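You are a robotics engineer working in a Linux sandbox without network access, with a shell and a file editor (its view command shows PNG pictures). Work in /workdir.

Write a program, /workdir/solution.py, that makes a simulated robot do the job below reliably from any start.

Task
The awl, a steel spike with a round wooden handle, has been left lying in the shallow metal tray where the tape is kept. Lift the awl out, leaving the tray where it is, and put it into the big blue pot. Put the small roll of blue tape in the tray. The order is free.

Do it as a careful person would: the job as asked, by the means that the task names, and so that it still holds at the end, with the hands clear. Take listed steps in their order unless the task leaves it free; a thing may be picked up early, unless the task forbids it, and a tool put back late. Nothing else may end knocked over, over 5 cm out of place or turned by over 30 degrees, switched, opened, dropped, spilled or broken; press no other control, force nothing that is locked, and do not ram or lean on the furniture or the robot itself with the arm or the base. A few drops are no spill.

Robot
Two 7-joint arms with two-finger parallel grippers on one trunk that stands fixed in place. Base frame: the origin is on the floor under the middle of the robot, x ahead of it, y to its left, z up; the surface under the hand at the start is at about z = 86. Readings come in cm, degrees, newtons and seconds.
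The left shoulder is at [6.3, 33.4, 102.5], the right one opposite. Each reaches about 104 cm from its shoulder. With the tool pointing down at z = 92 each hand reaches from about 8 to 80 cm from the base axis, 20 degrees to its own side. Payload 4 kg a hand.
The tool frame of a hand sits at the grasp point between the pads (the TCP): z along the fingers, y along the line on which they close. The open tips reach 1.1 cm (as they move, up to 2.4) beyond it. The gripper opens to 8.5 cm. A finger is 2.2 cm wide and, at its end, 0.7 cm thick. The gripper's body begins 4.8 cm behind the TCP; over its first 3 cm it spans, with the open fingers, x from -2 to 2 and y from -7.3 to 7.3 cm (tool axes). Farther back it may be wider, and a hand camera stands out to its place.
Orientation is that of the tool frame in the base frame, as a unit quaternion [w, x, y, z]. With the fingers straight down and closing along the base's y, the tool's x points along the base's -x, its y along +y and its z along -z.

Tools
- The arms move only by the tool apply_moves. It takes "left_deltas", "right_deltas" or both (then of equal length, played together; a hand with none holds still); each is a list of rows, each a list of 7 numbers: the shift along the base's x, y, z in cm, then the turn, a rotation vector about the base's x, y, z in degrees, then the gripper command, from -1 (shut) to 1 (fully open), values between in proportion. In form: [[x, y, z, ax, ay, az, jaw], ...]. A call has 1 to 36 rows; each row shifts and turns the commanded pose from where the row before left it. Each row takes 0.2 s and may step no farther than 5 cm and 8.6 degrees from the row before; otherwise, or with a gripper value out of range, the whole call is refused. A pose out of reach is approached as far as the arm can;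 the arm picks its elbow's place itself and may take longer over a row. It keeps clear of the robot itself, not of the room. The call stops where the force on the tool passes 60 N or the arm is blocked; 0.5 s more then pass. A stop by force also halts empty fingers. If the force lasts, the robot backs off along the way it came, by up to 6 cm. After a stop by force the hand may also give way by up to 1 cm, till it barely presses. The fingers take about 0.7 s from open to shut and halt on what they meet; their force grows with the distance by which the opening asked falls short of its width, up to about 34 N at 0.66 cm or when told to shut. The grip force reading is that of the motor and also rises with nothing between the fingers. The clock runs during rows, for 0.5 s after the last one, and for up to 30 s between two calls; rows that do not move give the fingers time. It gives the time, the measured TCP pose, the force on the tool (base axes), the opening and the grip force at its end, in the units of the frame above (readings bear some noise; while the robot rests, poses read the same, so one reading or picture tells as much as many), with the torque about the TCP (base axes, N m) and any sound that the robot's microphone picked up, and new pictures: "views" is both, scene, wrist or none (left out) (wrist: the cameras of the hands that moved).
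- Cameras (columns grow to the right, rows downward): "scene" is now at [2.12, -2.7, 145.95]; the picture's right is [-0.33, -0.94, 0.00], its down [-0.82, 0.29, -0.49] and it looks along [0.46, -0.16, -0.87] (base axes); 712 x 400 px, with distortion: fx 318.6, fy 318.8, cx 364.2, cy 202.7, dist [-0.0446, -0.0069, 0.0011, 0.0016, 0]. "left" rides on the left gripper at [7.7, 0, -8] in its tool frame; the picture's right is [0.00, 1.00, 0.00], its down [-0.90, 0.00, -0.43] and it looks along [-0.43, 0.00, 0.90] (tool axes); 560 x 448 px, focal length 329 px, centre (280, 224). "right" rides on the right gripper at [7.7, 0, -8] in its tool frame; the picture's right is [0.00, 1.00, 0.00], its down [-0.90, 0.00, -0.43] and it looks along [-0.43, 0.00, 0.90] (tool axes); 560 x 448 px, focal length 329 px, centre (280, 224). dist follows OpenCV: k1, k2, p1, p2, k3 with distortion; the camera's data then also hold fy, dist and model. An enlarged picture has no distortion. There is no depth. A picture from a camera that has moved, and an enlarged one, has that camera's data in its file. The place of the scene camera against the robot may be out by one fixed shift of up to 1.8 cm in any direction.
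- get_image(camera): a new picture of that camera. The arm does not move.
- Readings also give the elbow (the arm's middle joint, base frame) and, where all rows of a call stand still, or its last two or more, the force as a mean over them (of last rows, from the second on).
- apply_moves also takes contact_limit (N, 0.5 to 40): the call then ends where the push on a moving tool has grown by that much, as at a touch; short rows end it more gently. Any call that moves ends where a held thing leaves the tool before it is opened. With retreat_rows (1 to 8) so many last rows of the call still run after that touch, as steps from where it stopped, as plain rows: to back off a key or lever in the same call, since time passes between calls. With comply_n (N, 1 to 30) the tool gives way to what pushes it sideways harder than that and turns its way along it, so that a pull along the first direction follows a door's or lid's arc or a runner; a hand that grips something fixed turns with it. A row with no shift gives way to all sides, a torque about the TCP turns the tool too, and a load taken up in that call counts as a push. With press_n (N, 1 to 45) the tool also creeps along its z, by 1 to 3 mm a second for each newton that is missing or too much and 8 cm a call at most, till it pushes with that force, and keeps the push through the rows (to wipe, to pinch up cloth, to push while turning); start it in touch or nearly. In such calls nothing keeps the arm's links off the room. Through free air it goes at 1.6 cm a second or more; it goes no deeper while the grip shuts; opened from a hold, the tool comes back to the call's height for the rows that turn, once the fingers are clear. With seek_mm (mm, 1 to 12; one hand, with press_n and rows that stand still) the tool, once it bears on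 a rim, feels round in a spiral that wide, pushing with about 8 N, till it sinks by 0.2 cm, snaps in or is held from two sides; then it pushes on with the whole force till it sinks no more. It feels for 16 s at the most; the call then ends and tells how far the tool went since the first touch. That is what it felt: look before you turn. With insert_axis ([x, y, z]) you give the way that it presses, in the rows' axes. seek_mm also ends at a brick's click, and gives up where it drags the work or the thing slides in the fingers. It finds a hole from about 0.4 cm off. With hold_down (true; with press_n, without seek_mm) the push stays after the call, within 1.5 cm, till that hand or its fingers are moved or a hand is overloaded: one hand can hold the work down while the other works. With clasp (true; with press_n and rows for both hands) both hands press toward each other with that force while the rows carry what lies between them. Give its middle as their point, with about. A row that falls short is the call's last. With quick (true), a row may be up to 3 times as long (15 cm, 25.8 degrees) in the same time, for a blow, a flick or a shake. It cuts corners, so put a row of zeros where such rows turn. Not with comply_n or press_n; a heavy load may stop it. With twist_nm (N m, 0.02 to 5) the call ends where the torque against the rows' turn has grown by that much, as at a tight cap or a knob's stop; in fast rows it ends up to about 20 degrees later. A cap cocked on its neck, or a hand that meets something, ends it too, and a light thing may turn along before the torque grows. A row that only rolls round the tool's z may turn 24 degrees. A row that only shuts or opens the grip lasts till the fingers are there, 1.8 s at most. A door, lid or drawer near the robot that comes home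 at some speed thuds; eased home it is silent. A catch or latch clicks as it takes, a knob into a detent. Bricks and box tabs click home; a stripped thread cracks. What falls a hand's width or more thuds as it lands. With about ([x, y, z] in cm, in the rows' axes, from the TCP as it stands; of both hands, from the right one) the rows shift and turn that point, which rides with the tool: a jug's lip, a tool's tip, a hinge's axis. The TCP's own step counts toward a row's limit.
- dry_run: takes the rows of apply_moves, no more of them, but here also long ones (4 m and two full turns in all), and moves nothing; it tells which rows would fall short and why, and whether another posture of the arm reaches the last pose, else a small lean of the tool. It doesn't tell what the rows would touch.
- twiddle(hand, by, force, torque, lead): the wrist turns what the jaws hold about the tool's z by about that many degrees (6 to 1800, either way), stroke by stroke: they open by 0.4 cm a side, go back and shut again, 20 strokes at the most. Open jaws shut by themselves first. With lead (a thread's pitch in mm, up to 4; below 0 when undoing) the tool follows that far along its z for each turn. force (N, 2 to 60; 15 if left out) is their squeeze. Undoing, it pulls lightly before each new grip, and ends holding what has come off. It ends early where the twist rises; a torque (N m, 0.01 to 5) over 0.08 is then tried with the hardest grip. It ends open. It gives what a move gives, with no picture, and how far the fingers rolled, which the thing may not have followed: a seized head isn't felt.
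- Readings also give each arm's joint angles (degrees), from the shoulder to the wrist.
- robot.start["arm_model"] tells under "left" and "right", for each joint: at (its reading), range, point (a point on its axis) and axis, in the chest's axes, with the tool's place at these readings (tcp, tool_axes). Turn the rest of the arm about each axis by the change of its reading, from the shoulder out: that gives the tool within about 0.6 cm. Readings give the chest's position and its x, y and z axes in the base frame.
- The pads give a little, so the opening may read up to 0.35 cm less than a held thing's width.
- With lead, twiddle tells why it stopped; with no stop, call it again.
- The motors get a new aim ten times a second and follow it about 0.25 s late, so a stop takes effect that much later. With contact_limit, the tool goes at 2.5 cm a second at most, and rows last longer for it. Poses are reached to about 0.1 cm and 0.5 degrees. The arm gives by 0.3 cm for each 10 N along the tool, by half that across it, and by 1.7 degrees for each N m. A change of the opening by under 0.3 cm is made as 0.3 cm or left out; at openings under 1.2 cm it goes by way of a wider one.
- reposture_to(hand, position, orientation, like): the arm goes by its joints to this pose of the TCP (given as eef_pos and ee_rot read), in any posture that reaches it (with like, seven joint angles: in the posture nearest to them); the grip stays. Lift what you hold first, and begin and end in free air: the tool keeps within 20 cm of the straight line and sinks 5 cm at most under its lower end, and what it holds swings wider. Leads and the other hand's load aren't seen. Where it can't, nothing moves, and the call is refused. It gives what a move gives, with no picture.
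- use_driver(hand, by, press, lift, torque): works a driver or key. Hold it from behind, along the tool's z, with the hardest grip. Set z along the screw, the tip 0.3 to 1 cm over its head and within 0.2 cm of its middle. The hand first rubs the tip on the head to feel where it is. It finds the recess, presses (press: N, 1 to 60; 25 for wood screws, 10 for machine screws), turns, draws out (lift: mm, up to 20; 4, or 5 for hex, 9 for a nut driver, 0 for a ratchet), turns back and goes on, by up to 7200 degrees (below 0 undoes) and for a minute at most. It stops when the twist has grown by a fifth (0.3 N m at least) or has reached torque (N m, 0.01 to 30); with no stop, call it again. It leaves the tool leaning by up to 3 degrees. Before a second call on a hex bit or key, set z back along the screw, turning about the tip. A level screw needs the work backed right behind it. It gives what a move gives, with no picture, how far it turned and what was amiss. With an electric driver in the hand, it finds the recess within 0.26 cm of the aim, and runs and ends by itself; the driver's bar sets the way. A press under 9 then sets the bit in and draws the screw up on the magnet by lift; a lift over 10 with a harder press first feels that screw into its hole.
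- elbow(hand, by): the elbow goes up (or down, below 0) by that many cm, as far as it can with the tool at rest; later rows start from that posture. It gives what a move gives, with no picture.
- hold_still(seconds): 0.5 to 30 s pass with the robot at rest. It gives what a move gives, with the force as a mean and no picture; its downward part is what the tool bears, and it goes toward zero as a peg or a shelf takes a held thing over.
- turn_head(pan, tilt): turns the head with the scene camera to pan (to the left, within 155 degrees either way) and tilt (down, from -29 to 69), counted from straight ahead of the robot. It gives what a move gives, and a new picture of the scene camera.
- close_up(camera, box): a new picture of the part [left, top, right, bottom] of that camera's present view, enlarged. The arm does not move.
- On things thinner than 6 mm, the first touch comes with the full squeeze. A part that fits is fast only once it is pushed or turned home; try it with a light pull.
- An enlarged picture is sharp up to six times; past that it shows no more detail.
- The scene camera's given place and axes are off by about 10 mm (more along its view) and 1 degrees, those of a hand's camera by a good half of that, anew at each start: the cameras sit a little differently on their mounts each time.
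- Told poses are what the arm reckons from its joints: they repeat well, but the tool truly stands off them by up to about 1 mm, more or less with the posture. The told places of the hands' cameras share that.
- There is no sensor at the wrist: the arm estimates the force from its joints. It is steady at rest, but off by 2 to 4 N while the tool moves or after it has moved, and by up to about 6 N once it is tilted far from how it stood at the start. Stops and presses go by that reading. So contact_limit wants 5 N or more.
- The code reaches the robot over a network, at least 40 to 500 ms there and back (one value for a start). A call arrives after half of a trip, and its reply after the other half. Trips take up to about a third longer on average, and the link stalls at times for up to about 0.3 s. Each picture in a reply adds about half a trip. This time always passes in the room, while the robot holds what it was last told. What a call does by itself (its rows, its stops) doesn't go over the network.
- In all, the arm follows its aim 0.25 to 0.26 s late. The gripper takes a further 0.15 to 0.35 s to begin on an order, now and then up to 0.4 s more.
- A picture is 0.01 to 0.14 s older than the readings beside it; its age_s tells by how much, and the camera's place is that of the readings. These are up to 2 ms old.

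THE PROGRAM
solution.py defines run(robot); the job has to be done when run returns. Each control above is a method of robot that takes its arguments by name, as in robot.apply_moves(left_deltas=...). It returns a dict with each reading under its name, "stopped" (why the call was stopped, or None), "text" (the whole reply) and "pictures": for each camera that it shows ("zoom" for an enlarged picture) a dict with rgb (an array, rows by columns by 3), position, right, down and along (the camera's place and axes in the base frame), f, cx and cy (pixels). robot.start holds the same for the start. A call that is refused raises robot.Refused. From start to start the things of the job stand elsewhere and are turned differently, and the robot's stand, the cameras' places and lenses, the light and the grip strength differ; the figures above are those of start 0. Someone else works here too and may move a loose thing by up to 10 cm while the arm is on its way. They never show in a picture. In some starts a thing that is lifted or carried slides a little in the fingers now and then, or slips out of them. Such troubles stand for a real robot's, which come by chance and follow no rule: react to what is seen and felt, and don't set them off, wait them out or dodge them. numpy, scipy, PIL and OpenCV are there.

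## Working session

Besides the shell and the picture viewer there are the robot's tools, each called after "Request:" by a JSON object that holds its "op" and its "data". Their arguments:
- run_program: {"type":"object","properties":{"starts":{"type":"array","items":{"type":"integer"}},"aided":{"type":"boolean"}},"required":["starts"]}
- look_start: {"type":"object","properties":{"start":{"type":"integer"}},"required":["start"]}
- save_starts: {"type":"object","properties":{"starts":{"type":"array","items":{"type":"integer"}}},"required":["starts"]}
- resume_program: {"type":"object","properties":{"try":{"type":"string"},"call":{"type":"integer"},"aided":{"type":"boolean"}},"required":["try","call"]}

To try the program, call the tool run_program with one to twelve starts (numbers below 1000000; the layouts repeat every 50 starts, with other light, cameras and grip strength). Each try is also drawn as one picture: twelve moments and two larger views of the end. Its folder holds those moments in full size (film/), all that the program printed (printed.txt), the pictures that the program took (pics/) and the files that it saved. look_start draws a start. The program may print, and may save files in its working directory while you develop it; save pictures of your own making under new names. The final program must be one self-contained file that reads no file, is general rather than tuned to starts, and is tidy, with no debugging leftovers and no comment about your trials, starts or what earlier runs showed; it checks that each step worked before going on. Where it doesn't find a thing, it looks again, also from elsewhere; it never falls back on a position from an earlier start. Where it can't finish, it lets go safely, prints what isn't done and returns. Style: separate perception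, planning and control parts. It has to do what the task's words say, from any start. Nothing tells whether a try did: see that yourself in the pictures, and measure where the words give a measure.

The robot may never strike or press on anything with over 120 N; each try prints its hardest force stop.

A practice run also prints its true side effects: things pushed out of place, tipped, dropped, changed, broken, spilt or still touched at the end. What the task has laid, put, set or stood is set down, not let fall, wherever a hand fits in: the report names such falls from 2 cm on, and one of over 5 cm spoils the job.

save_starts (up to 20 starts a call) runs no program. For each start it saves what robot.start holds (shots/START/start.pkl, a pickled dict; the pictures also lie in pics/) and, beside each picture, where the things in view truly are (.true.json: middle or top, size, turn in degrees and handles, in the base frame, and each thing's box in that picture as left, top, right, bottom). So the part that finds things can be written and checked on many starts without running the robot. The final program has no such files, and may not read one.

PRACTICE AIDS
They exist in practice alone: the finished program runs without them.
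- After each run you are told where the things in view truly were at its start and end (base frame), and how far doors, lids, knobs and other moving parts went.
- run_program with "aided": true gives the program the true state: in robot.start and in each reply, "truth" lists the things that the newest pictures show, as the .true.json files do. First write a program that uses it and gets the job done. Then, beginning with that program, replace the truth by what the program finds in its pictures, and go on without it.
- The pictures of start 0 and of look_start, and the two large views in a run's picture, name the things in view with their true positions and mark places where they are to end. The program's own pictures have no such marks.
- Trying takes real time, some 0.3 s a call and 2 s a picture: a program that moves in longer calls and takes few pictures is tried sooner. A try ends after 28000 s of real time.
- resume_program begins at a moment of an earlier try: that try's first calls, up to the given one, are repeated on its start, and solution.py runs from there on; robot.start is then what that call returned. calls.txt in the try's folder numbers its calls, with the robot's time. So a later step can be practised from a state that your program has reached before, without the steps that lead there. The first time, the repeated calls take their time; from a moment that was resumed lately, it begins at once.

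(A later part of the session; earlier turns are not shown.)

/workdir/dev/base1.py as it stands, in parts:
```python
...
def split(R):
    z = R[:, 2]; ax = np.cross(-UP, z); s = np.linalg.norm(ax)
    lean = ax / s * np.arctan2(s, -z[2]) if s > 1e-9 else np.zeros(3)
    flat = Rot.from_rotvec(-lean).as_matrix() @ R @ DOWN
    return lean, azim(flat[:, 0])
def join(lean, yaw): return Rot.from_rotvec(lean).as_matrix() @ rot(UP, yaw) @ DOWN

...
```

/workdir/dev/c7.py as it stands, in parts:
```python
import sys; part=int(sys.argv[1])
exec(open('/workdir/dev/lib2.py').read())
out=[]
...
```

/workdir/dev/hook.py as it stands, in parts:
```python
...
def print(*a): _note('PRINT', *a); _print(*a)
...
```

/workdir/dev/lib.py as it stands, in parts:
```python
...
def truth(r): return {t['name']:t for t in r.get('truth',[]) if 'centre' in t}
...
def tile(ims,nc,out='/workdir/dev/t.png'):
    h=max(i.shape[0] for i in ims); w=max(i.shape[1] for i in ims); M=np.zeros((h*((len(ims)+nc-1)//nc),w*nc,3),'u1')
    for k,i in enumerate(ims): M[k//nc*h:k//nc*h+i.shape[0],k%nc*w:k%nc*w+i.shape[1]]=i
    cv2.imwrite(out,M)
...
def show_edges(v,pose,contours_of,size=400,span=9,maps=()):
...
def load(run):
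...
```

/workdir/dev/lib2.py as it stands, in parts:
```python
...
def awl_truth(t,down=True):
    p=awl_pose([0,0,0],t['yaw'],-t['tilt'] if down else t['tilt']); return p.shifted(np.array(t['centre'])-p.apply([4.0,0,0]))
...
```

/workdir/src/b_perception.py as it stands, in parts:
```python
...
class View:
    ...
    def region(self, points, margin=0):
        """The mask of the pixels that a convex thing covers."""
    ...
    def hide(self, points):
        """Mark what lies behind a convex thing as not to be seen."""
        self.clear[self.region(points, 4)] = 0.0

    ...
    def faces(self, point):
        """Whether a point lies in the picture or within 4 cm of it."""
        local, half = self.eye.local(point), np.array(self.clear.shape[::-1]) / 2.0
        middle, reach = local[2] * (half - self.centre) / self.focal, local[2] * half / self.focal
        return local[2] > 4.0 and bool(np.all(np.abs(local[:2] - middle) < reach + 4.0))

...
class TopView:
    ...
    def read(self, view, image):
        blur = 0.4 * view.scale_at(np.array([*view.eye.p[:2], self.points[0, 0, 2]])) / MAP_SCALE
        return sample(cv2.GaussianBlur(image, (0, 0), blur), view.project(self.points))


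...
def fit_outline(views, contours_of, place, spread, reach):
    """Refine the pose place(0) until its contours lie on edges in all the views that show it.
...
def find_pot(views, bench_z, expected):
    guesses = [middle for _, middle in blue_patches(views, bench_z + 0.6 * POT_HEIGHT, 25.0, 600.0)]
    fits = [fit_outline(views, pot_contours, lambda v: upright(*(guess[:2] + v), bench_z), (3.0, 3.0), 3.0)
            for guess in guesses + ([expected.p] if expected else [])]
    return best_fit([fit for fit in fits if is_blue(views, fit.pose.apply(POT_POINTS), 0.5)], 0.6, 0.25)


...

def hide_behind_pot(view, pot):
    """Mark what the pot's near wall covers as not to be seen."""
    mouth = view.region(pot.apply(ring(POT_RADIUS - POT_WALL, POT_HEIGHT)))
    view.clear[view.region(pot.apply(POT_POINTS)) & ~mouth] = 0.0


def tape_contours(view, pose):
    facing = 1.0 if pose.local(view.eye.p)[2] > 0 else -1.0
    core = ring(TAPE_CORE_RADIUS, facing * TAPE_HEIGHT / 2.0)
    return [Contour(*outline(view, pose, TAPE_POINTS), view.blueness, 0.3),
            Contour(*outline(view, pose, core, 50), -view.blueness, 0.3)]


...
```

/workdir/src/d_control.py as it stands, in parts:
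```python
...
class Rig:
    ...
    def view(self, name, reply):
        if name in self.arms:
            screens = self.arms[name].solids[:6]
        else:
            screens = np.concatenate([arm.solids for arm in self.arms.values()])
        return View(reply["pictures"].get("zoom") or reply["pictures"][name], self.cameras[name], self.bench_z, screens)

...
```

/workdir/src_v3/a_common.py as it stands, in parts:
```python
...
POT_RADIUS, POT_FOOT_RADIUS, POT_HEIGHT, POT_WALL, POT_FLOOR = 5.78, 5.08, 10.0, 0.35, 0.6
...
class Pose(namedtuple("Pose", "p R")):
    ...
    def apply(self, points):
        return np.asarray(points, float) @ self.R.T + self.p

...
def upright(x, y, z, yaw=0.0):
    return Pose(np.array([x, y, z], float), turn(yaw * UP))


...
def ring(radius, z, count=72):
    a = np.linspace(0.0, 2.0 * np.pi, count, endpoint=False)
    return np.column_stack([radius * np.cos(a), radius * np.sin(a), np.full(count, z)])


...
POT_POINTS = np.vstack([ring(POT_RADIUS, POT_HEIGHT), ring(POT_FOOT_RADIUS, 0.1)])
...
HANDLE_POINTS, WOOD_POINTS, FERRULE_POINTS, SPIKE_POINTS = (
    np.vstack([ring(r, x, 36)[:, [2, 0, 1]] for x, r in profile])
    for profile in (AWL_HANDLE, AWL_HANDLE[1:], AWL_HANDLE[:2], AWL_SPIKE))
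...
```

```bash
cd /workdir && cat src/e_job.py; cat dev/lib2.py; ls runs/016_start118/pics | head -50
```

```text
# ======================================================================================
# The job
# ======================================================================================

ATTEMPTS = 12
DESTINATIONS = {"awl": "pot", "tape": "tray"}
OTHER_HEAD_ANGLES = ((-30.0, 58.0), (30.0, 58.0))
SEARCH_SPOTS = [np.array([x, y, 0.0]) for y, x in product((-12.0, -36.0, 12.0, 36.0), (33.0, 53.0))]


class Job:
    def __init__(self, robot):
        self.rig = Rig(robot)
        self.world = World(self.rig.bench_z)
        self.lost_near = []
        self.failed_grasps = []

    # ---- Looking --------------------------------------------------------------------------

    def get_ready(self):
        """Calibrate the cameras while the arms go to their parking places."""
        views = self.rig.look(*self.rig.arms)
        for side, arm in self.rig.arms.items():
            first, second = calibration_poses(arm.model, self.rig.bench_z)
            arm.reposture(first)
            views += self.rig.look(side)
            arm.move(second, step=4.0)
            views += self.rig.look(side)
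            arm.park()
        views.append(self.rig.turn_head(*HEAD_HOME))
        self.rig.bench_z, agreeing = calibrate(views)
        self.world.bench_z = self.rig.bench_z
        if min(agreeing.values()) < 100:
            raise Setback("the cameras' views of the bench do not agree")

    def bring_up(self, arm, pose):
        """Take one hand to a high pose, with the other out of its way."""
        for other in self.rig.arms.values():
            if other is not arm:
                other.park()
        arm.travel(pose)

    def look_down_at(self, point, towards):
        """A view of a point from above, by the hand nearest to the point towards if that is easy for it."""
        poses = {arm: look_pose(self.world, point, arm.model.easy_yaw(point), LOOK_HEIGHT + 6.0)
                 for arm in self.rig.arms.values()}
        arm = min(poses, key=lambda arm: arm.model.strain(poses[arm])
                  + flat_distance((point + towards) / 2.0, arm.model.shoulder) / 10.0)
        self.bring_up(arm, poses[arm])
        return self.rig.look(arm.side)

    def search(self, name, views):
        """Find a thing in these views or else from other places, the likely ones first."""
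        def shows_at(spot):
            return self.world.observe(name, self.look_down_at(spot, spot))

        def shows_from(head_angles):
            view = self.rig.turn_head(*head_angles)
            self.rig.turn_head(*HEAD_HOME)
            return self.world.observe(name, [view])

        last = self.world.poses[name]
        likely = ([last.p] if last else []) + self.lost_near
        if not (self.world.observe(name, views) or any(map(shows_at, likely))
                or any(map(shows_from, OTHER_HEAD_ANGLES)) or any(map(shows_at, SEARCH_SPOTS))):
            raise Setback(f"the {name} was not found")

    def search_awl(self, views):
        """Find the awl from above, going first where the head's views hint at it; tells whether it is in the pot."""
        world = self.world
        glimpse, in_pot = find_awl(views, world.bench_z, None), world.sees_awl_in_pot(views)
        pot, tray = world.poses["pot"].p, world.poses["tray"].p
        hints = ([pot] if in_pot else []) + ([glimpse.pose.p] if glimpse else [])
        for spot in hints + self.lost_near + [tray, pot] + SEARCH_SPOTS:
            close = self.look_down_at(spot, pot)
            if spot is pot and world.sees_awl_in_pot(close):
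                return True
            if world.observe("awl", close):
                return False
        raise Setback("the awl was not found")

    def survey(self, *needed):
        """With both hands out of the way, find the things needed and note the others that show."""
        for arm in self.rig.arms.values():
            arm.park()
        views = self.rig.look("scene")
        for name in ("pot", "tray", "tape"):
            if name in needed:
                self.search(name, views)
            else:
                self.world.observe(name, views)
        return views

    def follow(self, arm, name):
        """Look at a thing again from head and hand, and at the hand's load; gives the thing's shift and the views."""
        before = self.world.poses[name]
        for _ in range(3):
            views = self.rig.look("scene", arm.side)
            if arm.load:
                views.append(self.rig.zoom(views[0], arm.tool.apply(arm.load.hold.p) - 3.0 * UP, 11.0))
                self.locate_load(arm, views)
            if self.world.observe(name, views):
                return self.world.poses[name].p - before.p, views
        raise Setback(f"the {name} went out of sight")

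    def locate_load(self, arm, views):
        """See how the load sits in the fingers now, and screen off what it hides."""
        name, (_, hand_view, close_up) = arm.load.name, views
        if name == "awl":
            hide_behind_pot(close_up, self.world.poses["pot"])
        fit = find_in_hand(close_up, hand_view, name, arm.tool.then(arm.load.hold))
        if fit:
            arm.load = arm.load._replace(hold=arm.tool.inverse().then(fit.pose))
        for view in views:
            view.hide(arm.tool.then(arm.load.hold).apply(HANDLE_POINTS if name == "awl" else TAPE_POINTS))

    # ---- Taking ---------------------------------------------------------------------------

    def grasps(self, arm, name, views):
        """The arm's best few grasps of a thing, counting in earlier failures and the cost of placing it afterwards."""
        world, model = self.world, arm.model

        def with_failures(grasp):
            alike = [other is arm and grasp.tool.is_near(tool, 1.0, 20.0) for other, tool in self.failed_grasps]
            return grasp._replace(cost=grasp.cost + 3.0 * sum(alike))

        def with_placing(grasp):
            onward = placings(world, model, name, DESTINATIONS[name], grasp.tool, grasp.hold, grasp.width)
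            turning = abs(model.unwound(grasp.tool)[3] - model.unwound(arm.tool)[3])
            return grasp._replace(cost=grasp.cost + turning / 200.0 + (onward[0].cost if onward else 10.0))

        options = awl_grasps(world, model) if name == "awl" else tape_grasps(world, model, views)
        return cheapest_first(map(with_placing, cheapest_first(map(with_failures, options))[:8]))

    def choose_arm(self, name, views):
        options = [(grasp.cost + flat_distance(grasp.tool.p, arm.model.shoulder) / 30.0, arm, grasp)
                   for arm in self.rig.arms.values() for grasp in self.grasps(arm, name, views)[:1]]
        if not options:
            raise Setback(f"there is no room to take the {name}")
        return min(options, key=lambda option: option[0])[1:]

    def hover(self, arm, grasp, name):
        """Bring an open hand just over a thing, looking twice; gives the grasp, or None if the thing has moved."""
        self.bring_up(arm, approach(self.world, grasp.tool)[0])
        shift, views = self.follow(arm, name)
        if np.linalg.norm(shift) > 3.0:
            return None, views
        self.world.observe("tray", views)
        grasp = next((grasp for grasp in self.grasps(arm, name, views)
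                      if arm.can_follow([*approach(self.world, grasp.tool), grasp.tool])), None)
        if grasp is None:
            raise Setback(f"the {name} is out of reach")
        arm.asked_opening = grasp.opening
        arm.move(*approach(self.world, grasp.tool))
        shift, views = self.follow(arm, name)
        if np.linalg.norm(shift[:2]) > 0.5:
            return None, views
        return grasp._replace(tool=grasp.tool.shifted(shift * [1.0, 1.0, 0.0])), views

    def grip(self, arm, grasp, name):
        arm.move(grasp.tool.shifted((HOVER_HEIGHT - 0.5) * UP))
        if arm.feel_towards(grasp.tool) > 0.6:
            raise Setback(f"the fingers met something on their way to the {name}")
        arm.set_opening(0.0)
        if abs(arm.opening - grasp.width) > 0.55:
            arm.release(grasp.opening)
            raise Setback(f"the fingers missed the {name}")
        arm.load = Load(name, grasp.hold.shifted(arm.tool.local(grasp.tool.p) * [1.0, 0.0, 1.0]), [arm.tool])
        self.world.poses[name] = None

    def take(self, name, views):
        """Pick a thing up, following it if it is moved meanwhile; gives the arm that holds it."""
        for _ in range(6):
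            arm, planned = self.choose_arm(name, views)
            grasp = None
            try:
                grasp, views = self.hover(arm, planned, name)
                if grasp:
                    self.grip(arm, grasp, name)
            except Setback:
                self.failed_grasps.append((arm, (grasp or planned).tool))
                raise
            if arm.load:
                arm.move(arm.tool.shifted(CARRY_HEIGHT * UP), step=1.5)
                return arm
        raise Setback(f"the {name} did not stay in one place")

    # ---- Setting down ---------------------------------------------------------------------

    def plan_set_down(self, arm, vessel):
        """A placing that the arm can reach and the way to straight above it, or None."""
        name, hold = arm.load.name, arm.load.hold
        for placing in placings(self.world, arm.model, name, vessel, arm.tool, hold, arm.opening)[:6]:
            way = carrying_way(self.world, arm.model, arm.tool, name, hold, placing)
            if arm.can_follow([*way, placing.tool]):
                return placing, way
        return None

    def lower(self, arm, vessel, placing):
        """Go down in stages, looking before each; tells whether the load has come to its place."""
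        thing, tool = placing.thing, placing.tool
        for number, stage in enumerate(placing.stages):
            thing = thing.shifted(self.follow(arm, vessel)[0])
            aimed, tool = tool, thing.then(arm.load.hold.inverse())
            if not tool.is_near(aimed, 1.0, 8.0):
                return False
            target = tool.shifted(stage)
            if number == 0:
                arm.move(target.shifted((arm.tool.p[2] - target.p[2]) * UP))
            if arm.feel_towards(target) > (2.0 if number else 0.8):
                return False
        return True

    def set_down(self, arm, vessel):
        """Set the load down in the pot or the tray; tells whether that can be done as it is held."""
        for _ in range(6):
            plan = self.plan_set_down(arm, vessel)
            if plan is None:
                return False
            placing, way = plan
            arm.move(*way, step=2.5)
            if self.lower(arm, vessel, placing):
                arm.release(arm.opening + RELEASE_SLACK)
                arm.move(arm.tool.shifted(-3.0 * arm.tool.R[:, 2]), step=1.5)
                return True
            arm.move(arm.tool.shifted((way[-1].p[2] - arm.tool.p[2]) * UP), step=1.5)
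        raise Setback(f"the {arm.load.name} would not go into the {vessel}")

    # ---- The steps ------------------------------------------------------------------------

    def awl_into_pot(self):
        views = self.survey("pot", "tray")
        if not self.search_awl(views):
            arm = self.take("awl", views)
            if not self.set_down(arm, "pot"):
                self.set_down(arm, "tray")
                raise Setback("the awl had to be laid down for a better grip")
            if not self.world.sees_awl_in_pot(self.look_down_at(self.world.poses["pot"].p, arm.model.shoulder)):
                raise Setback("the awl does not show in the pot")
        self.world.poses["awl"] = None

    def tape_into_tray(self):
        world = self.world
        views = self.survey("tray", "tape")
        if world.poses["awl"] and world.over_tray(world.poses["awl"].p):
            raise Setback("the awl is still in the tray")
        tray, tape = world.poses["tray"].p, world.poses["tape"].p
        if world.over_tray(tape, TAPE_RADIUS) and world.sees_tape_in_tray(self.look_down_at(tape, tape)):
            return
        arm = self.take("tape", views)
        if not self.set_down(arm, "tray"):
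            raise Setback("the tray is out of reach")
        if not world.sees_tape_in_tray(self.look_down_at(tray, arm.model.shoulder)):
            raise Setback("the tape does not lie flat in the tray")

    def clear_hands(self):
        """Put back what is held and park both hands."""
        for arm in self.rig.arms.values():
            if arm.load:
                arm.put_back()
            arm.park()

    def persist(self, step):
        """Try a step until it works; gives None then, else what went wrong last."""
        trouble, self.lost_near, self.failed_grasps = None, [], []
        for _ in range(ATTEMPTS):
            try:
                if trouble:
                    print(f"Trying again: {trouble}.")
                    self.clear_hands()
                step()
                return None
            except Setback as setback:
                trouble = str(setback)
                self.lost_near = [arm.tool.p for arm in self.rig.arms.values() if not arm.is_parked]
        return trouble


def run(robot):
    job = Job(robot)
    unready = job.persist(job.get_ready)
    troubles = {"the awl is not in the pot": unready or job.persist(job.awl_into_pot),
                "the tape is not in the tray": unready or job.persist(job.tape_into_tray),
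                "the hands are not clear": job.persist(job.clear_hands)}
    for what, trouble in troubles.items():
        if trouble:
            print(f"Not done: {what} ({trouble}).")
    if not any(troubles.values()):
        print("Done: the awl is in the pot and the tape lies in the tray.")
exec(open('/workdir/dev/lib.py').read())
np.set_printoptions(suppress=True,precision=2,linewidth=200)
def awl_truth(t,down=True):
    p=awl_pose([0,0,0],t['yaw'],-t['tilt'] if down else t['tilt']); return p.shifted(np.array(t['centre'])-p.apply([4.0,0,0]))
def cases(pattern):
    for run in sorted(sum([glob.glob('/workdir/runs/'+p) for p in pattern],[])):
        run=run.split('/')[-1]
        try: D=load(run)
        except Exception as e: continue
        last=None
        for i,e in enumerate(D['log'],1):
            T=D['truth'](i)
            if e['stack'][-1]=='set_opening' and 'grip' in e['stack']: last=None
            if 'awl' in T and e['control']=='get_image' and 'lower' not in e['stack']: last=T['awl']
            if e['control']=='get_image' and e['stack'][0]!='get_ready': yield run,D,i,e,last
def parts(v,pose):
    out=[]
    for con in awl_contours(v,pose):
        e=find_edges(v,pose,con,0); m=((v.project(pose.apply(con.points))-e.pixels)*con.normals).sum(1)
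        out.append((e.found&e.seen&(abs(m)<1.2+0.06*v.scale_at(pose.p))).sum()/max(e.seen.sum(),1))
    return out
000_left.json
000_left.png
000_right.json
000_right.png
000_scene.json
000_scene.png
001_left.json
001_left.png
002_right.json
002_right.png
004_left.json
004_left.png
007_left.json
007_left.png
012_right.json
012_right.png
014_right.json
014_right.png
018_scene.json
018_scene.png
019_scene.json
019_scene.png
023_left.json
023_left.png
029_scene.json
029_scene.png
030_right.json
030_right.png
033_scene.json
033_scene.png
034_right.json
034_right.png
043_scene.json
043_scene.png
044_right.json
044_right.png
045_zoom.json
045_zoom.png
046_scene.json
046_scene.png
047_right.json
047_right.png
048_zoom.json
048_zoom.png
049_scene.json
049_scene.png
050_right.json
050_right.png
051_zoom.json
051_zoom.png
```

```bash
cd /workdir && cat dev/lib.py | head -80; python3 - <<'E'
import cv2,numpy as np
ims=[cv2.imread(f'/workdir/runs/016_start118/pics/{n}.png') for n in ('043_scene','044_right','045_zoom')]
h=448
ims=[cv2.resize(i,(int(i.shape[1]*h/i.shape[0]),h)) for i in ims]
cv2.imwrite('/workdir/dev/t.png',np.hstack(ims))
E
```

```text
import pickle,glob,numpy as np,cv2,time,sys
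for _f in sorted(glob.glob('/workdir/src/[a-e]_*.py')): exec(compile(open(_f).read(),_f,'exec'))
def tool_of(r,side):
    w,x,y,z=r[side+'_ee_rot']; return Pose(np.array(r[side+'_eef_pos'],float),Rotation.from_quat([x,y,z,w]).as_matrix())
def mkview(r,c,cams,z=86.0):
    parts=lambda s,n:list(tool_of(r,s).apply(hand_parts(r[s+'_gripper_width'])[:n]))
    return View(r['pictures'][c],cams[c],z,parts('left',10)+parts('right',10) if c=='scene' else parts(c,6))
def truth(r): return {t['name']:t for t in r.get('truth',[]) if 'centre' in t}
def draw(view,items,zoom=1):
    im=np.clip(view.rgb*(0.6+0.4*view.clear[...,None]),0,255).astype('u1')[...,::-1].copy()
    if zoom!=1: im=cv2.resize(im,None,fx=zoom,fy=zoom)
    for pose,pts in items:
        P,_=outline(view,pose,pts)
        for u in view.project(pose.apply(P)): cv2.circle(im,tuple(np.round((u+.5)*zoom-.5).astype(int)),1,(0,255,0),-1)
        if pts is HANDLE_POINTS:
            for u in view.project(pose.apply(SPIKE_AXIS[::3])): cv2.circle(im,tuple(np.round((u+.5)*zoom-.5).astype(int)),1,(0,0,255),-1)
    return im
def tile(ims,nc,out='/workdir/dev/t.png'):
    h=max(i.shape[0] for i in ims); w=max(i.shape[1] for i in ims); M=np.zeros((h*((len(ims)+nc-1)//nc),w*nc,3),'u1')
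    for k,i in enumerate(ims): M[k//nc*h:k//nc*h+i.shape[0],k%nc*w:k%nc*w+i.shape[1]]=i
    cv2.imwrite(out,M)
def cm(a,lo,hi): return cv2.applyColorMap(np.clip((a-lo)/(hi-lo)*255,0,255).astype('u1'),cv2.COLORMAP_TURBO)
def show_edges(v,pose,contours_of,size=400,span=9,maps=()):
    c=v.project(pose.apply([3,0,0]) if contours_of is awl_contours else pose.p); k=size/(2*span*v.scale_at(pose.p)); k=max(k,1.6)
    M=np.array([[k,0,size/2-k*c[0]],[0,k,size/2-k*c[1]]]); out=[]
    for base in [np.clip(v.rgb*(0.7+0.3*v.clear[...,None])*1.3,0,255).astype('u1')[...,::-1].copy()]+list(maps):
        im=cv2.warpAffine(base,M,(size,size))
        for con in contours_of(v,pose):
            e=find_edges(v,pose,con,0); u=v.project(pose.apply(con.points)); m=((u-e.pixels)*con.normals).sum(1)
            for p,f,s,mm in zip(u,e.found,e.seen,m):
                col=(128,128,128) if not s else (0,0,255) if not f else (0,255,0) if abs(mm)<1.2+0.06*v.scale_at(pose.p) else (0,255,255)
                cv2.circle(im,tuple(np.round(M@[*p,1]).astype(int)),1,col,-1)
        out.append(im)
    return out
def load(run):
    D=pickle.load(open(f'/workdir/runs/{run}/log.pkl','rb'))
    cams={}
    for c,(m,col) in D['cams'].items():
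        cams[c]=Camera(1.0); cams[c].mount=m; cams[c].bench_colour=col
    D['cams']=cams
    def view(i):
        e=D['log'][i-1]; r=dict(e['readings']); r['pictures']=e['reply']['pictures']; c=list(r['pictures'])[0]
        if c=='zoom': c=e['args']['camera']; r['pictures']={c:r['pictures']['zoom']}
        return mkview(r,c,cams,D['z'])
    D['view']=view; D['truth']=lambda i: truth(D['log'][i-1]['reply']); D['tool']=lambda i,s: tool_of(D['log'][i-1]['readings'],s)
    return D
def raw(D,i):
    return np.ascontiguousarray(list(D['log'][i-1]['reply']['pictures'].values())[0]['rgb'][...,::-1])
```

View /workdir/dev/t.png

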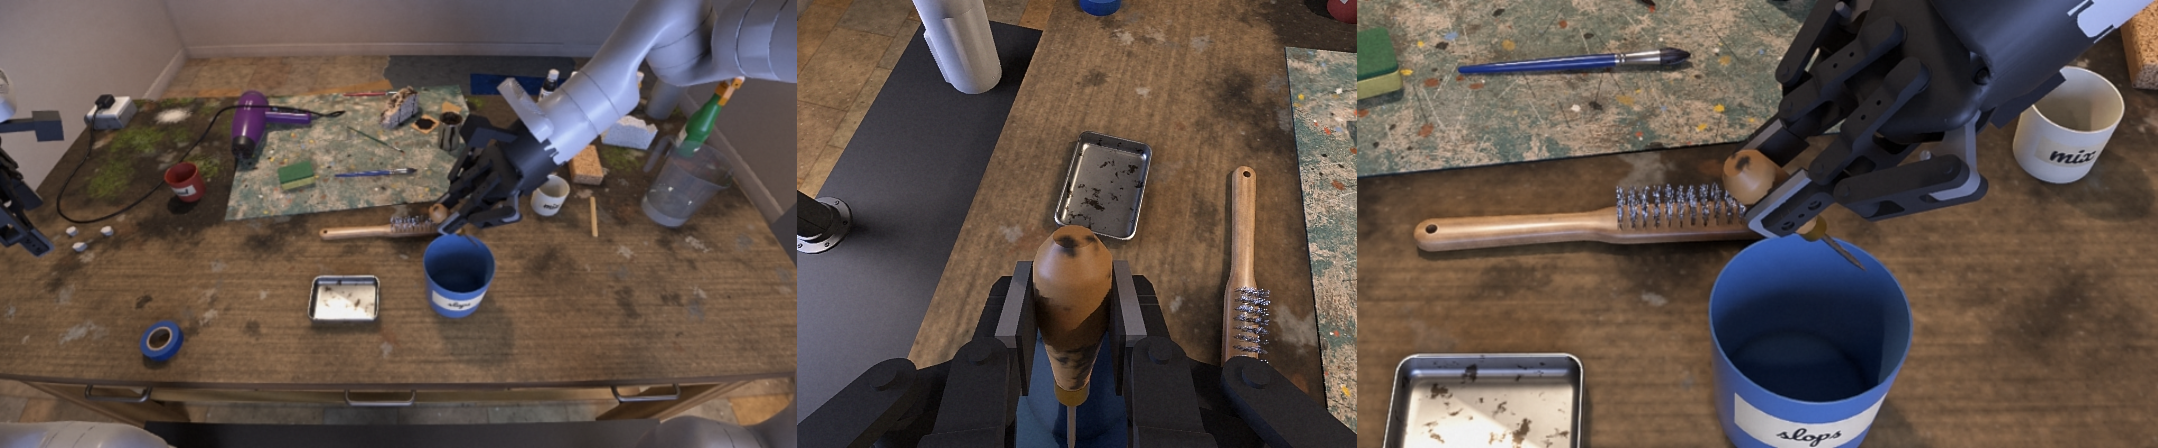

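```bash
cd /workdir && cat > dev/d1.py <<'E'
exec(open('/workdir/dev/lib2.py').read())
D=load('016_start118')
vs=[D['view'](i) for i in (36,37,38)]
pot=upright(35.97,-9.28,D['z'])
hide_behind_pot(vs[2],pot)
awl=awl_truth(D['truth'](36)['awl'])
for v in vs: v.hide(awl.apply(HANDLE_POINTS))
for sel in ([0],[1],[2],[0,1],[0,2],[0,1,2]):
    V=[vs[k] for k in sel]
    f=fit_outline(V, pot_contours, lambda v: upright(*(pot.p[:2] + v), D['z']), (3.0, 3.0), 3.0)
    pts=f.pose.apply(POT_POINTS)
    masks=[(view, view.region(pts) & (view.clear > 0)) for view in V if view.faces(pts.mean(0))]
    print(sel,f.pose.p,f.support,f.seen,[(view.blue[m].sum(),m.sum()) for view,m in masks])
tile([show_edges(v,pot,pot_contours,500,10)[0] for v in vs]+[cv2.resize((v.blue*255).astype('u1'),(500,500))[...,None].repeat(3,2) for v in vs],3)
E
python3 dev/d1.py
```

```text
[0] [35.94 -9.29 86.02] 0.9411764705882353 0.85 [(np.int64(3037), np.int64(3807))]
[1] [35.97 -9.28 86.02] 0.0 0.0 [(np.int64(4433), np.int64(4746))]
[2] [35.81 -7.73 86.02] 0.15714285714285714 0.5833333333333334 [(np.int64(16850), np.int64(20975))]
[0, 1] [35.94 -9.29 86.02] 0.9411764705882353 0.85 [(np.int64(3037), np.int64(3807)), (np.int64(4433), np.int64(4746))]
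[0, 2] [35.68 -7.84 86.02] 0.1781609195402299 0.8583333333333333 [(np.int64(2707), np.int64(3854)), (np.int64(17069), np.int64(20782))]
[0, 1, 2] [35.68 -7.84 86.02] 0.1781609195402299 0.8583333333333333 [(np.int64(2707), np.int64(3854)), (np.int64(4433), np.int64(4746)), (np.int64(17069), np.int64(20782))]
```

View /workdir/dev/t.png

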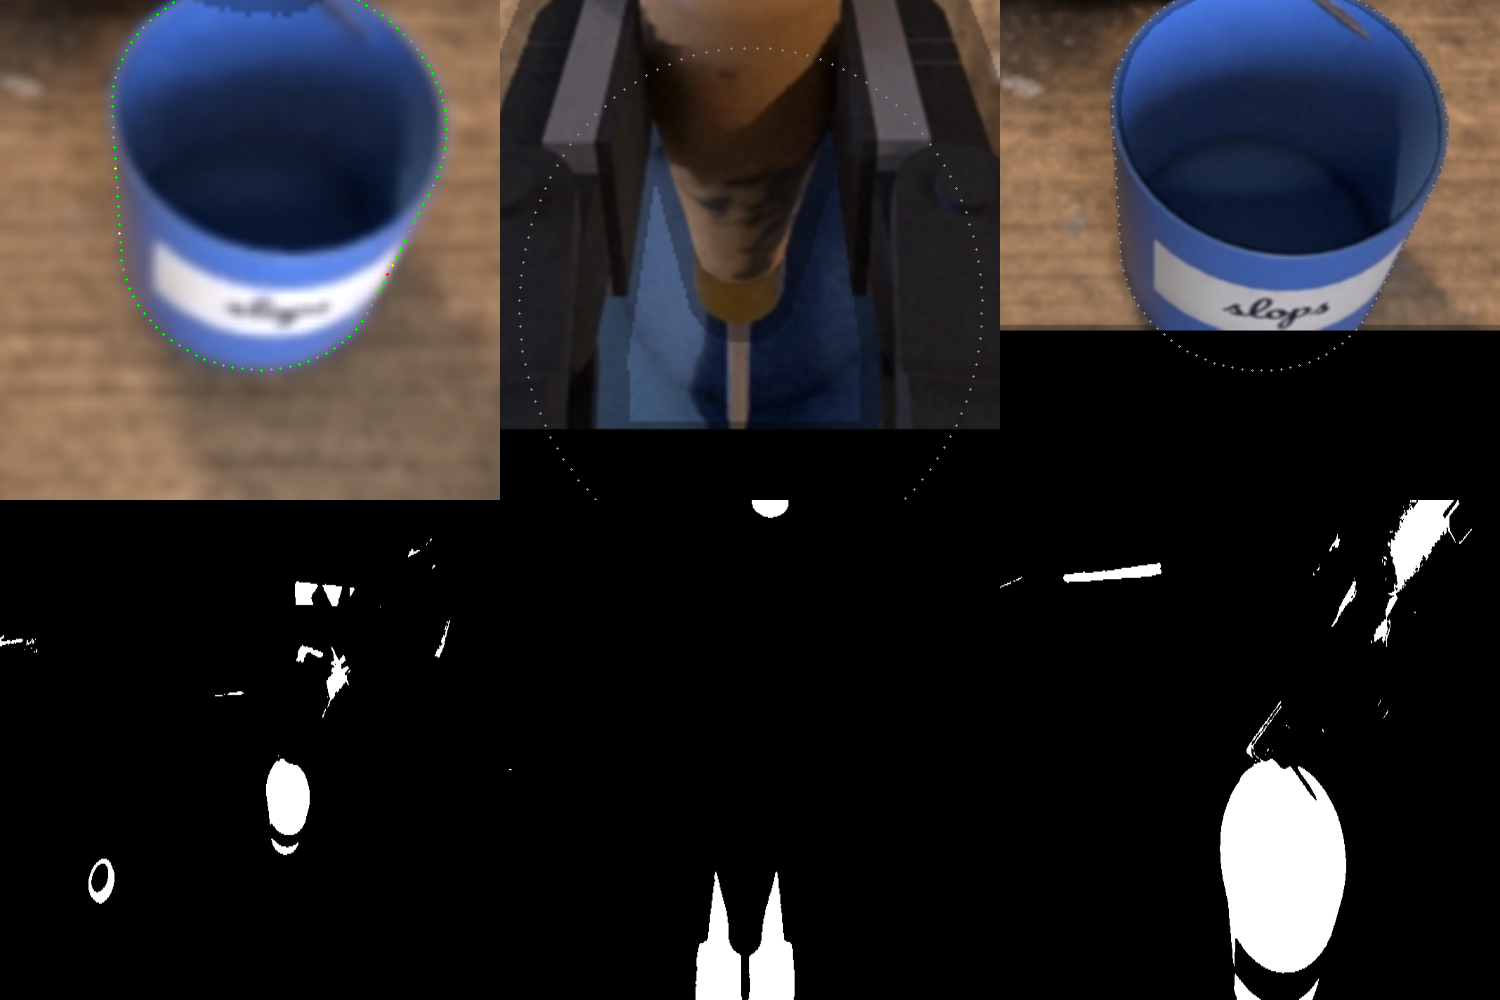

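```bash
cd /workdir && cp -r src src_v4 && python3 - <<'E'
import re
p='/workdir/src/b_perception.py'; s=open(p).read()
old=s[s.index('def hide_behind_pot'):s.index('def tape_contours')]
new='''def past_pot(view, pot):
    """A view in which what the pot's near wall covers is marked as not to be seen."""
    mouth = view.region(pot.apply(ring(POT_RADIUS - POT_WALL, POT_HEIGHT)))
    screened = copy(view)
    screened.clear = view.clear * (mouth | ~view.region(pot.apply(POT_POINTS)))
    return screened


'''
open(p,'w').write(s.replace(old,new))
p='/workdir/src/e_job.py'; s=open(p).read()
s=s.replace('''            hide_behind_pot(close_up, self.world.poses["pot"])''','''            close_up = past_pot(close_up, self.world.poses["pot"])''')
open(p,'w').write(s)
E
cat > dev/d2.py <<'E'
exec(open('/workdir/dev/lib2.py').read())
import os
out=[]
for run in sorted(glob.glob('/workdir/runs/01[3-6]_start*')):
    run=run.split('/')[-1]
    try: D=load(run)
    except Exception: continue
    for i,e in enumerate(D['log'],1):
        if e['control']=='close_up' and 'awl_into_pot' in e['stack'] and 'set_down' in e['stack']:
            vs=[D['view'](k) for k in (i-2,i-1,i)]
            T={}
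            for k in range(1,i+1): T.update(D['truth'](k))
            if 'awl' not in D['truth'](i-2): continue
            pot=upright(*T['pot']['centre'][:2],D['z'])
            awl=awl_truth(T['awl'])
            for v in vs: v.hide(awl.apply(HANDLE_POINTS))
            r=[]
            for V in (vs[:2],vs):
                f=find_pot(V,D['z'],pot)
                r.append((np.linalg.norm(f.pose.p-pot.p),f.support,f.seen) if f else (9,0,0))
            out.append(np.ravel(r))
            if max(r[0][0],r[1][0])>0.3 or r[1][1]<0.8: print(run,i,np.ravel(r))
out=np.array(out); print(len(out)); print(np.percentile(out,[0,5,50,95,100],axis=0))
E
OMP_NUM_THREADS=1 timeout 560 python3 dev/d2.py; python3 dev/show.py 016_start122 55 87
```

```text
       find tape 2 ([47.39, 18.18, 87.02], 'x', [0.02, -0.01, 1.0], 's0.99 v1.00') 0.1s
       find tray 2 ([44.25, -0.04, 85.91], 'x', [-0.01, 1.0, 0.0], 's0.83 v1.00') 0.0s
57 apply_mov take>hover>move t77.6 l [47.4 18.3 91.3] w8.52 F[-1  0  1] q[ 25  25   8 100  -4  54 -16] 
58 look scene [awl [48.9, -39.8, 91.2] -89.0 45] [pot [48.8, -40.0, 91.0] -80.0 0] [tape [45.3, 12.3, 87.0] -121.0 0] [tray [44.4, 0.0, 87.1] -90.0 0]
59 look left [tape [45.0, 11.1, 87.0] -121.0 0]
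       find tape 2 ([45.32, 12.24, 86.96], 'x', [0.0, -0.01, 1.0], 's0.91 v0.84') 0.1s
60 apply_mov take>hover>bring_up>travel>rise>move t80.5 l [ 47.4  18.2 103. ] w8.52 F[-1 -2  0] q[ 25  19   8  87  -3  74 -17] 
62 apply_mov take>hover>bring_up>travel>move t83.7 l [ 45.3  12.2 102.9] w8.52 F[1 0 1] q[24 20 -6 86  2 75 45] 
63 look scene [tape [44.8, 10.7, 86.9] -121.0 0]
64 look left
       find tape 2 ([44.8, 10.69, 87.0], 'x', [0.02, -0.02, 1.0], 's0.98 v1.00') 0.1s
       find tray 2 ([44.31, 0.02, 85.91], 'x', [-0.0, 1.0, 0.0], 's0.86 v1.00') 0.0s
66 apply_mov take>hover>move t86.6 l [44.8 10.7 91.3] w8.52 F[-2  0  1] q[ 21  28 -12  97   7  56  69] 
67 look scene
68 look left
       find tape 2 ([44.78, 10.71, 86.93], 'x', [-0.0, 0.0, 1.0], 's0.99 v1.00') 0.1s
69 apply_mov take>grip>move t87.7 l [44.8 10.7 90.9] w8.52 F[-1  0  1] q[ 22  28 -12  98   7  56  69] 
70 apply_mov take>grip>feel_towards t89.8 l [44.8 10.8 87.8] w8.52 F[0 0 1] q[ 21  30 -12 101   8  50  68] 
71 apply_mov take>grip>set_opening t91.6 l [44.8 10.8 87.9] w6.00 F[0 1 3] q[ 22  30 -12 101   8  50  68] 
72 apply_mov take>move t92.9 l [44.8 10.8 92.7] w6.00 F[-1  0  0] q[ 21  26 -13  97   7  57  69] 
74 apply_mov set_down>move t97.9 l [44.2  0.  92.6] w6.00 F[0 1 1] q[ 49  32  13  86  -8  62 -34] 
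75 look scene [tape [44.3, 0.0, 91.6] -15.0 0]
76 look left
77 look scene [tape [44.3, 0.1, 91.6] -15.0 0]
       in hand tape ([44.3, -0.01, 91.61], 'shift', [-0.06, 0.03, -0.06], 'turn', [0.0, 0.0, 0.0], 's0.99 v0.80')
       find tray 3 ([44.31, -0.03, 85.91], 'x', [0.01, 1.0, 0.0], 's0.86 v0.56') 0.0s
78 apply_mov set_down>lower>move t99.0 l [44.2  0.  92.6] w6.00 F[-1  1  2] q[ 49  33  13  85  -8  64 -34] 
79 apply_mov set_down>lower>feel_towards t102.0 l [44.2  0.  88.3] w6.00 F[0 0 5] q[ 48  36  12  89  -8  56 -34] 
80 apply_mov set_down>release>set_opening t103.7 l [44.1 -0.  88.1] w7.00 F[0 1 2] q[ 48  36  12  89  -8  56 -34] 
81 apply_mov set_down>move t104.9 l [44.2 -0.  91.2] w7.00 F[-1  0 -1] q[ 49  34  13  86  -8  61 -34] 
82 apply_mov look_down_at>bring_up>travel>rise>move t106.8 l [ 44.2   0.  103. ] w7.00 F[0 2 1] q[ 49  28  15  73  -7  80 -35] 
84 apply_mov look_down_at>bring_up>travel>move t110.4 l [ 44.4   0.1 108.9] w8.52 F[ 0 -1  0] q[37 28 -6 62  3 90 48] 
85 look left [tape [44.4, 0.0, 87.3] -15.0 0]
       find tray 1 ([44.32, 0.04, 85.91], 'x', [-0.0, 1.0, 0.0], 's0.96 v1.00') 0.0s
       find tape 1 ([44.37, 0.12, 87.37], 'x', [0.04, -0.03, 1.0], 's0.88 v1.00') 0.0s
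87 apply_mov park>travel>move t114.3 l [ 30.   43.9 113.8] w8.52 F[1 0 1] q[ 7 -9 26 97  4 91 69] 
       PRINT Done: the awl is in the pot and the tape lies in the tray.Traceback (most recent call last):
  File "/workdir/dev/d2.py", line 14, in <module>
    pot=upright(*T['pot']['centre'][:2],D['z'])
                 ~^^^^^^^
KeyError: 'pot'
```

```bash
cd /workdir && python3 dev/show.py 016_start122 14 56 | cut -c1-220; sed -i "s/            T={}/            T=dict(truth(D['start'])) if 'start' in D else {}/" dev/d2.py; python3 - <<'E'
import pickle
D=pickle.load(open('/workdir/runs/016_start122/log.pkl','rb')); print(D.keys())
E
cat dev/hook.py
```

```text
15 look  [awl [44.6, -3.0, 88.1] -91.0 11] [pot [48.8, -39.9, 91.0] -79.0 0] [tape [47.4, 18.2, 86.9] -121.0 0]
       cal 85.91 [1344, 1163, 1241]
16 look scene
       find pot 1 ([48.88, -40.09, 85.91], 'x', [1.0, 0.0, 0.0], 's1.00 v1.00') 0.0s
       find tray 1 ([44.05, -0.03, 85.91], 'x', [0.01, 1.0, 0.0], 's0.84 v1.00') 1.1s
       find tape 1 ([47.49, 18.23, 86.93], 'x', [0.01, 0.0, 1.0], 's1.00 v1.00') 0.0s
       find pot 1 ([48.88, -40.09, 85.91], 'x', [1.0, 0.0, 0.0], 's1.00 v1.00') 0.0s
18 apply_mov search_awl>look_down_at>bring_up>travel>move t28.6 r [ 44.6   1.  109. ] w8.52 F[0 1 0] q[36 29 -9 61  4 91 47] 
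19 look right [tray [44.0, 0.0, 87.1] -90.0 0]
       find awl 1 ([44.69, 1.05, 87.85], 'x', [-0.02, -0.99, 0.15], 's0.96 v1.00') 1.5s
21 apply_mov take>hover>bring_up>travel>move t33.0 r [ 44.5   1.4 102.9] w8.52 F[-1  0 -1] q[37 30 -9 70  5 80 44] 
22 look scene
23 look right
       find awl 2 ([44.69, 1.04, 87.94], 'x', [-0.02, -0.99, 0.15], 's0.95 v1.00') 0.0s
       find tray 2 ([44.03, -0.16, 85.91], 'x', [-0.0, 1.0, 0.0], 's0.79 v1.00') 0.0s
25 apply_mov take>hover>move t35.5 r [44.6  1.5 92.4] w3.68 F[ 0  0 -1] q[44 41 -5 70 12 79 37] 
26 look scene
27 look right
       find awl 2 ([44.68, 0.97, 87.89], 'x', [-0.01, -0.99, 0.12], 's0.97 v1.00') 0.0s
28 apply_mov take>grip>move t36.4 r [44.4  1.2 92. ] w3.68 F[0 1 0] q[44 41 -6 72 12 78 37] 
29 apply_mov take>grip>feel_towards t38.6 r [44.5  1.3 88.9] w3.68 F[ 0  0 -1] q[44 44 -5 73 13 75 36] 
30 apply_mov take>grip>set_opening t40.1 r [44.6  1.3 89. ] w2.56 F[0 1 1] q[44 43 -5 74 13 74 36] 
31 apply_mov take>move t41.5 r [44.5  1.3 93.7] w2.56 F[ 1 -1  1] q[44 41 -6 70 13 81 37] 
33 apply_mov set_down>move t47.3 r [ 48.8 -37.2 109.3] w2.56 F[1 1 0] q[-41  32 -12  77 -39 100 123] 
34 look scene [awl [49.0, -38.1, 105.0] -87.0 62] [tray [44.4, 0.0, 87.1] -90.0 0]
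35 look right
36 look scene
       in hand awl ([48.93, -38.23, 104.93], 'shift', [0.14, -0.0, 0.22], 'turn', [-0.0, 4.0, 2.0], 's0.78 v0.98')
       find pot 3 ([48.86, -40.1, 85.91], 'x', [1.0, 0.0, 0.0], 's1.00 v1.00') 0.1s
37 apply_mov set_down>lower>move t51.0 r [ 48.9 -37.  109.3] w2.56 F[2 1 1] q[-39  31 -11  77 -36  98 120] 
38 apply_mov set_down>lower>feel_towards t56.2 r [ 48.9 -36.9 100.3] w2.56 F[ 0  0 -1] q[-38  35 -10  86 -35  88 129] 
39 look scene [awl [49.0, -38.2, 96.1] -89.0 57]
40 look right
41 look scene
       in hand awl ([48.91, -38.29, 96.1], 'shift', [-0.04, 0.0, 0.01], 'turn', [-0.0, -1.0, -0.0], 's0.88 v0.98')
       find pot 3 ([48.78, -40.04, 85.91], 'x', [1.0, 0.0, 0.0], 's0.99 v0.68') 0.1s
42 apply_mov set_down>lower>feel_towards t61.5 r [ 48.8 -38.   96.9] w2.56 F[1 1 1] q[-40  39 -10  88 -35  85 132] 
43 apply_mov set_down>release>set_opening t63.0 r [ 48.8 -38.   96.9] w3.60 F[1 1 1] q[-40  39 -10  88 -35  85 132] 
44 apply_mov set_down>move t64.1 r [ 48.8 -40.3  98.9] w3.60 F[2 0 1] q[-41  39  -9  84 -34  89 131] 
45 apply_mov look_down_at>bring_up>travel>rise>move t67.1 r [ 48.8 -40.2 102.8] w3.60 F[ 0 -1  0] q[-13  19  -4  87   2  75  96] 
47 apply_mov look_down_at>bring_up>travel>move t69.3 r [ 48.8 -40.  108.9] w8.48 F[0 0 1] q[-7 16  4 79 -1 84 51] 
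48 look right [awl [48.9, -39.8, 91.2] -89.0 45] [pot [48.8, -40.0, 91.0] -80.0 0]
       find pot 1 ([48.76, -40.09, 85.91], 'x', [1.0, 0.0, 0.0], 's0.90 v1.00') 0.0s
50 apply_mov survey>park>travel>move t71.7 r [ 30.1 -44.  113.9] w8.48 F[0 0 0] q[-15  -7   8  96   1  91  73] 
51 look scene
       find pot 1 ([48.86, -40.14, 85.91], 'x', [1.0, 0.0, 0.0], 's1.00 v1.00') 0.0s
       find tray 1 ([44.38, -0.01, 85.91], 'x', [0.01, 1.0, 0.0], 's0.82 v1.00') 0.0s
       find tape 1 ([47.48, 18.24, 86.93], 'x', [0.01, 0.0, 1.0], 's1.00 v1.00') 0.1s
53 apply_mov take>hover>bring_up>travel>move t74.7 l [ 47.6  18.2 102.9] w8.52 F[1 0 0] q[22 19  4 86 -1 75 12] 
54 look scene
55 look left
       find tape 2 ([47.39, 18.18, 87.02], 'x', [0.02, -0.01, 1.0], 's0.99 v1.00') 0.1s
       find tray 2 ([44.25, -0.04, 85.91], 'x', [-0.01, 1.0, 0.0], 's0.83 v1.00') 0.0s
57 apply_mov take>hover>move t77.6 l [47.4 18.3 91.3] w8.52 F[-1  0  1] q[ 25  25   8 100  -4  54 -16] 
dict_keys(['start', 'log', 'notes', 'z', 'cams'])


# ---- development hook ----
import pickle, sys, traceback, time as _time
_LOG, _NOTES = [], []
def _note(*a): _NOTES.append((len(_LOG), ' '.join(str(x) for x in a)))
_call = Rig.call
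def _logged(self, control, **arguments):
    stack = [f.name for f in traceback.extract_stack()[:-1] if f.name not in ('run', '_run', '<module>', '<listcomp>', '<genexpr>', 'persist', 'play', '_logged', 'w')]
    k = max([i for i, n in enumerate(stack) if n in ('get_ready', 'awl_into_pot', 'tape_into_tray', 'clear_hands')] or [0])
    try: reply = _call(self, control, **arguments)
    except Setback as e: _note('REFUSED', control, e); raise
    _LOG.append(dict(control=control, args=arguments, stack=stack[k:], reply=reply, readings={k: v for k, v in self.readings.items() if k not in ('pictures', 'text', 'truth')}))
    return reply
Rig.call = _logged
def _f(p): return np.round(p, 2).tolist()
def _spy_finder(name, finder):
    def w(views, z, expected):
        t = _time.process_time(); fit = finder(views, z, expected)
        _note('find', name, len(views), fit and (_f(fit.pose.p), 'x', _f(fit.pose.R[:, 2 if name == 'tape' else 0]), 's%.2f v%.2f' % fit[1:]), '%.1fs' % (_time.process_time() - t)); return fit
    return w
for _n in list(World.FINDERS): World.FINDERS[_n] = _spy_finder(_n, World.FINDERS[_n])
_fih = find_in_hand
def find_in_hand(head, view, name, expected):
    fit = _fih(head, view, name, expected); e = fit and expected.inverse().then(fit.pose)
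    _note('in hand', name, fit and (_f(fit.pose.apply([4.0 * (name == 'awl'), 0, 0])), 'shift', _f(e.p), 'turn', np.round(turn_vector(e.R)).tolist(), 's%.2f v%.2f' % fit[1:])); return fit
_cal = calibrate
def calibrate(views):
    out = _cal(views); _note('cal', round(out[0], 2), list(out[1].values())); return out
_print = print
def print(*a): _note('PRINT', *a); _print(*a)
_Job = Job
class Job(_Job):
    def __init__(self, robot): super().__init__(robot); globals()['_JOB'] = self
_run = run
def run(robot):
    try: _run(robot)
    finally:
        pickle.dump(dict(start=robot.start, log=_LOG, notes=_NOTES, z=_JOB.rig.bench_z, cams={c: (v.mount, v.bench_colour) for c, v in _JOB.rig.cameras.items()}), open('log.pkl', 'wb'))
```

```bash
cd /workdir && cat > dev/d3.py <<'E'
exec(open('/workdir/dev/lib2.py').read())
for run in sorted(glob.glob('/workdir/runs/01[13456]_start*')):
    run=run.split('/')[-1]
    try: D=load(run)
    except Exception: continue
    first=dict(truth(D['start'])); last=dict(first); ev=[]
    for i,e in enumerate(D['log'],1):
        for k,t in D['truth'](i).items():
            first.setdefault(k,t)
            if k in ('tray','pot') and k in last and np.linalg.norm(np.subtract(t['centre'],last[k]['centre']))>0.15: ev.append((k,i,np.round(np.subtract(t['centre'],last[k]['centre']),2).tolist(),round(t['yaw']-last[k]['yaw'],1),'>'.join(e['stack'][:3])))
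            last[k]=t
    if ev: print(run,ev)
E
OMP_NUM_THREADS=1 python3 dev/d3.py & OMP_NUM_THREADS=1 timeout 560 python3 dev/d2.py; wait
```

```text
Traceback (most recent call last):
  File "/workdir/dev/d2.py", line 14, in <module>
    pot=upright(*T['pot']['centre'][:2],D['z'])
                 ~^^^^^^^
KeyError: 'pot'
```

```bash
cd /workdir && cat dev/show.py; python3 - <<'E'
import pickle
D=pickle.load(open('/workdir/runs/016_start122/log.pkl','rb')); 
for t in D['start']['truth']: print(t)
E
```

```text
import pickle,sys,numpy as np
np.set_printoptions(suppress=True,precision=1,linewidth=200)
def show(run,lo=0,hi=999,brief=False):
    D=pickle.load(open(f'/workdir/runs/{run}/log.pkl','rb')); notes=D['notes']; last={}
    for i,e in enumerate(D['log']+[None]):
        for n,t in notes:
            if n==i and lo<=i<=hi: print('      ',t)
        if e is None or not lo<=i<=hi: continue
        r=e['reply']; R=e['readings']; s='%d %s %s'%(i+1,e['control'][:9],'>'.join(e['stack'][1:]))
        side='left' if 'left_deltas' in e['args'] or e['args'].get('hand')=='left' else 'right'
        if e['control'] in('apply_moves','reposture_to'): s+=' t%.1f %s %s w%.2f F%s q%s %s'%(R['time'],side[0],np.array(R[side+'_eef_pos']),R[side+'_gripper_width'],np.round(R[side+'_ft_force']).astype(int),np.round(R[side+'_joint angles']).astype(int),r['stopped'] or '')
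        elif e['control']=='dry_run':
            if 'every row' in r['text']: continue
            s+=' '+r['text'][:150]
        else: s='%d look %s'%(i+1,e['args'].get('camera',''))
        for t in r.get('truth',[]):
            if 'centre' in t and t['name'] in('awl','slop pot','insulating tape','scrap tray'):
                v=(t['centre'],t['yaw'],t['tilt'])
                if last.get(t['name'])!=v and 'pictures' in r and r['pictures']: s+=' [%s %s %s %s]'%(t['name'].split()[-1],*v); last[t['name']]=v
        print(s)
if __name__=='__main__': show(sys.argv[1],*map(int,sys.argv[2:]))
{'name': 'awl', 'centre': [44.6, -3.0, 88.1], 'size': [13.6, 2.6, 2.6], 'yaw': -91.0, 'tilt': 11, 'foot_top_z': [86.0, 90.3]}
{'name': 'slop pot', 'centre': [48.8, -39.9, 91.0], 'size': [11.6, 11.3, 10.0], 'yaw': -79.0, 'tilt': 0, 'foot_top_z': [86.0, 96.0]}
{'name': 'insulating tape', 'centre': [47.4, 18.2, 86.9], 'size': [6.2, 6.2, 1.9], 'yaw': -121.0, 'tilt': 0, 'foot_top_z': [86.0, 87.9]}
{'name': 'scrap tray', 'top': [44.0, 0.0, 86.4], 'size': [11.4, 7.9], 'yaw': -90.0}
{'name': 'scrap tray', 'centre': [44.0, 0.0, 87.1], 'size': [12.0, 8.5, 2.2], 'yaw': -90.0, 'tilt': 0, 'foot_top_z': [86.0, 88.2]}
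{'name': 'wire brush', 'centre': [59.6, -7.0, 87.8], 'size': [26.6, 3.0, 4.0], 'yaw': -87.0, 'tilt': 178, 'foot_top_z': [85.5, 90.1], 'handles': [[59.1, 0.6, 86.6]]}
{'name': 'mixing cup', 'centre': [67.0, -41.0, 89.0], 'size': [6.8, 6.6, 6.0], 'yaw': -90.0, 'tilt': 0, 'foot_top_z': [86.0, 92.0]}
```

```bash
cd /workdir && sed -i "s/T\['pot'\]/T['slop pot']/" dev/d2.py && sed -i "s/('tray','pot')/('scrap tray','slop pot')/" dev/d3.py && (OMP_NUM_THREADS=1 python3 dev/d3.py > dev/d3.out & OMP_NUM_THREADS=1 timeout 560 python3 dev/d2.py; wait; cat dev/d3.out)
```

```text
111
[[0.01 0.78 0.54 0.01 0.84 0.6 ]
 [0.03 0.87 0.57 0.02 0.9  0.62]
 [0.07 0.95 0.85 0.06 0.94 0.85]
 [0.15 1.   1.   0.17 1.   1.  ]
 [0.26 1.   1.   0.26 1.   1.  ]]
013_start69 [('slop pot', 43, [0.0, -0.2, 0.0], 1.0, 'awl_into_pot>set_down>release')]
014_start75 [('slop pot', 43, [-0.1, -0.2, 0.0], -2.0, 'awl_into_pot>set_down>release')]
014_start79 [('slop pot', 43, [0.0, -0.2, 0.0], 0.0, 'awl_into_pot>set_down>release')]
016_start116 [('slop pot', 43, [0.0, -0.2, 0.0], 0.0, 'awl_into_pot>set_down>release')]
016_start122 [('scrap tray', 30, [0.4, 0.0, 0.0], 0.0, 'awl_into_pot>take>grip')]
```

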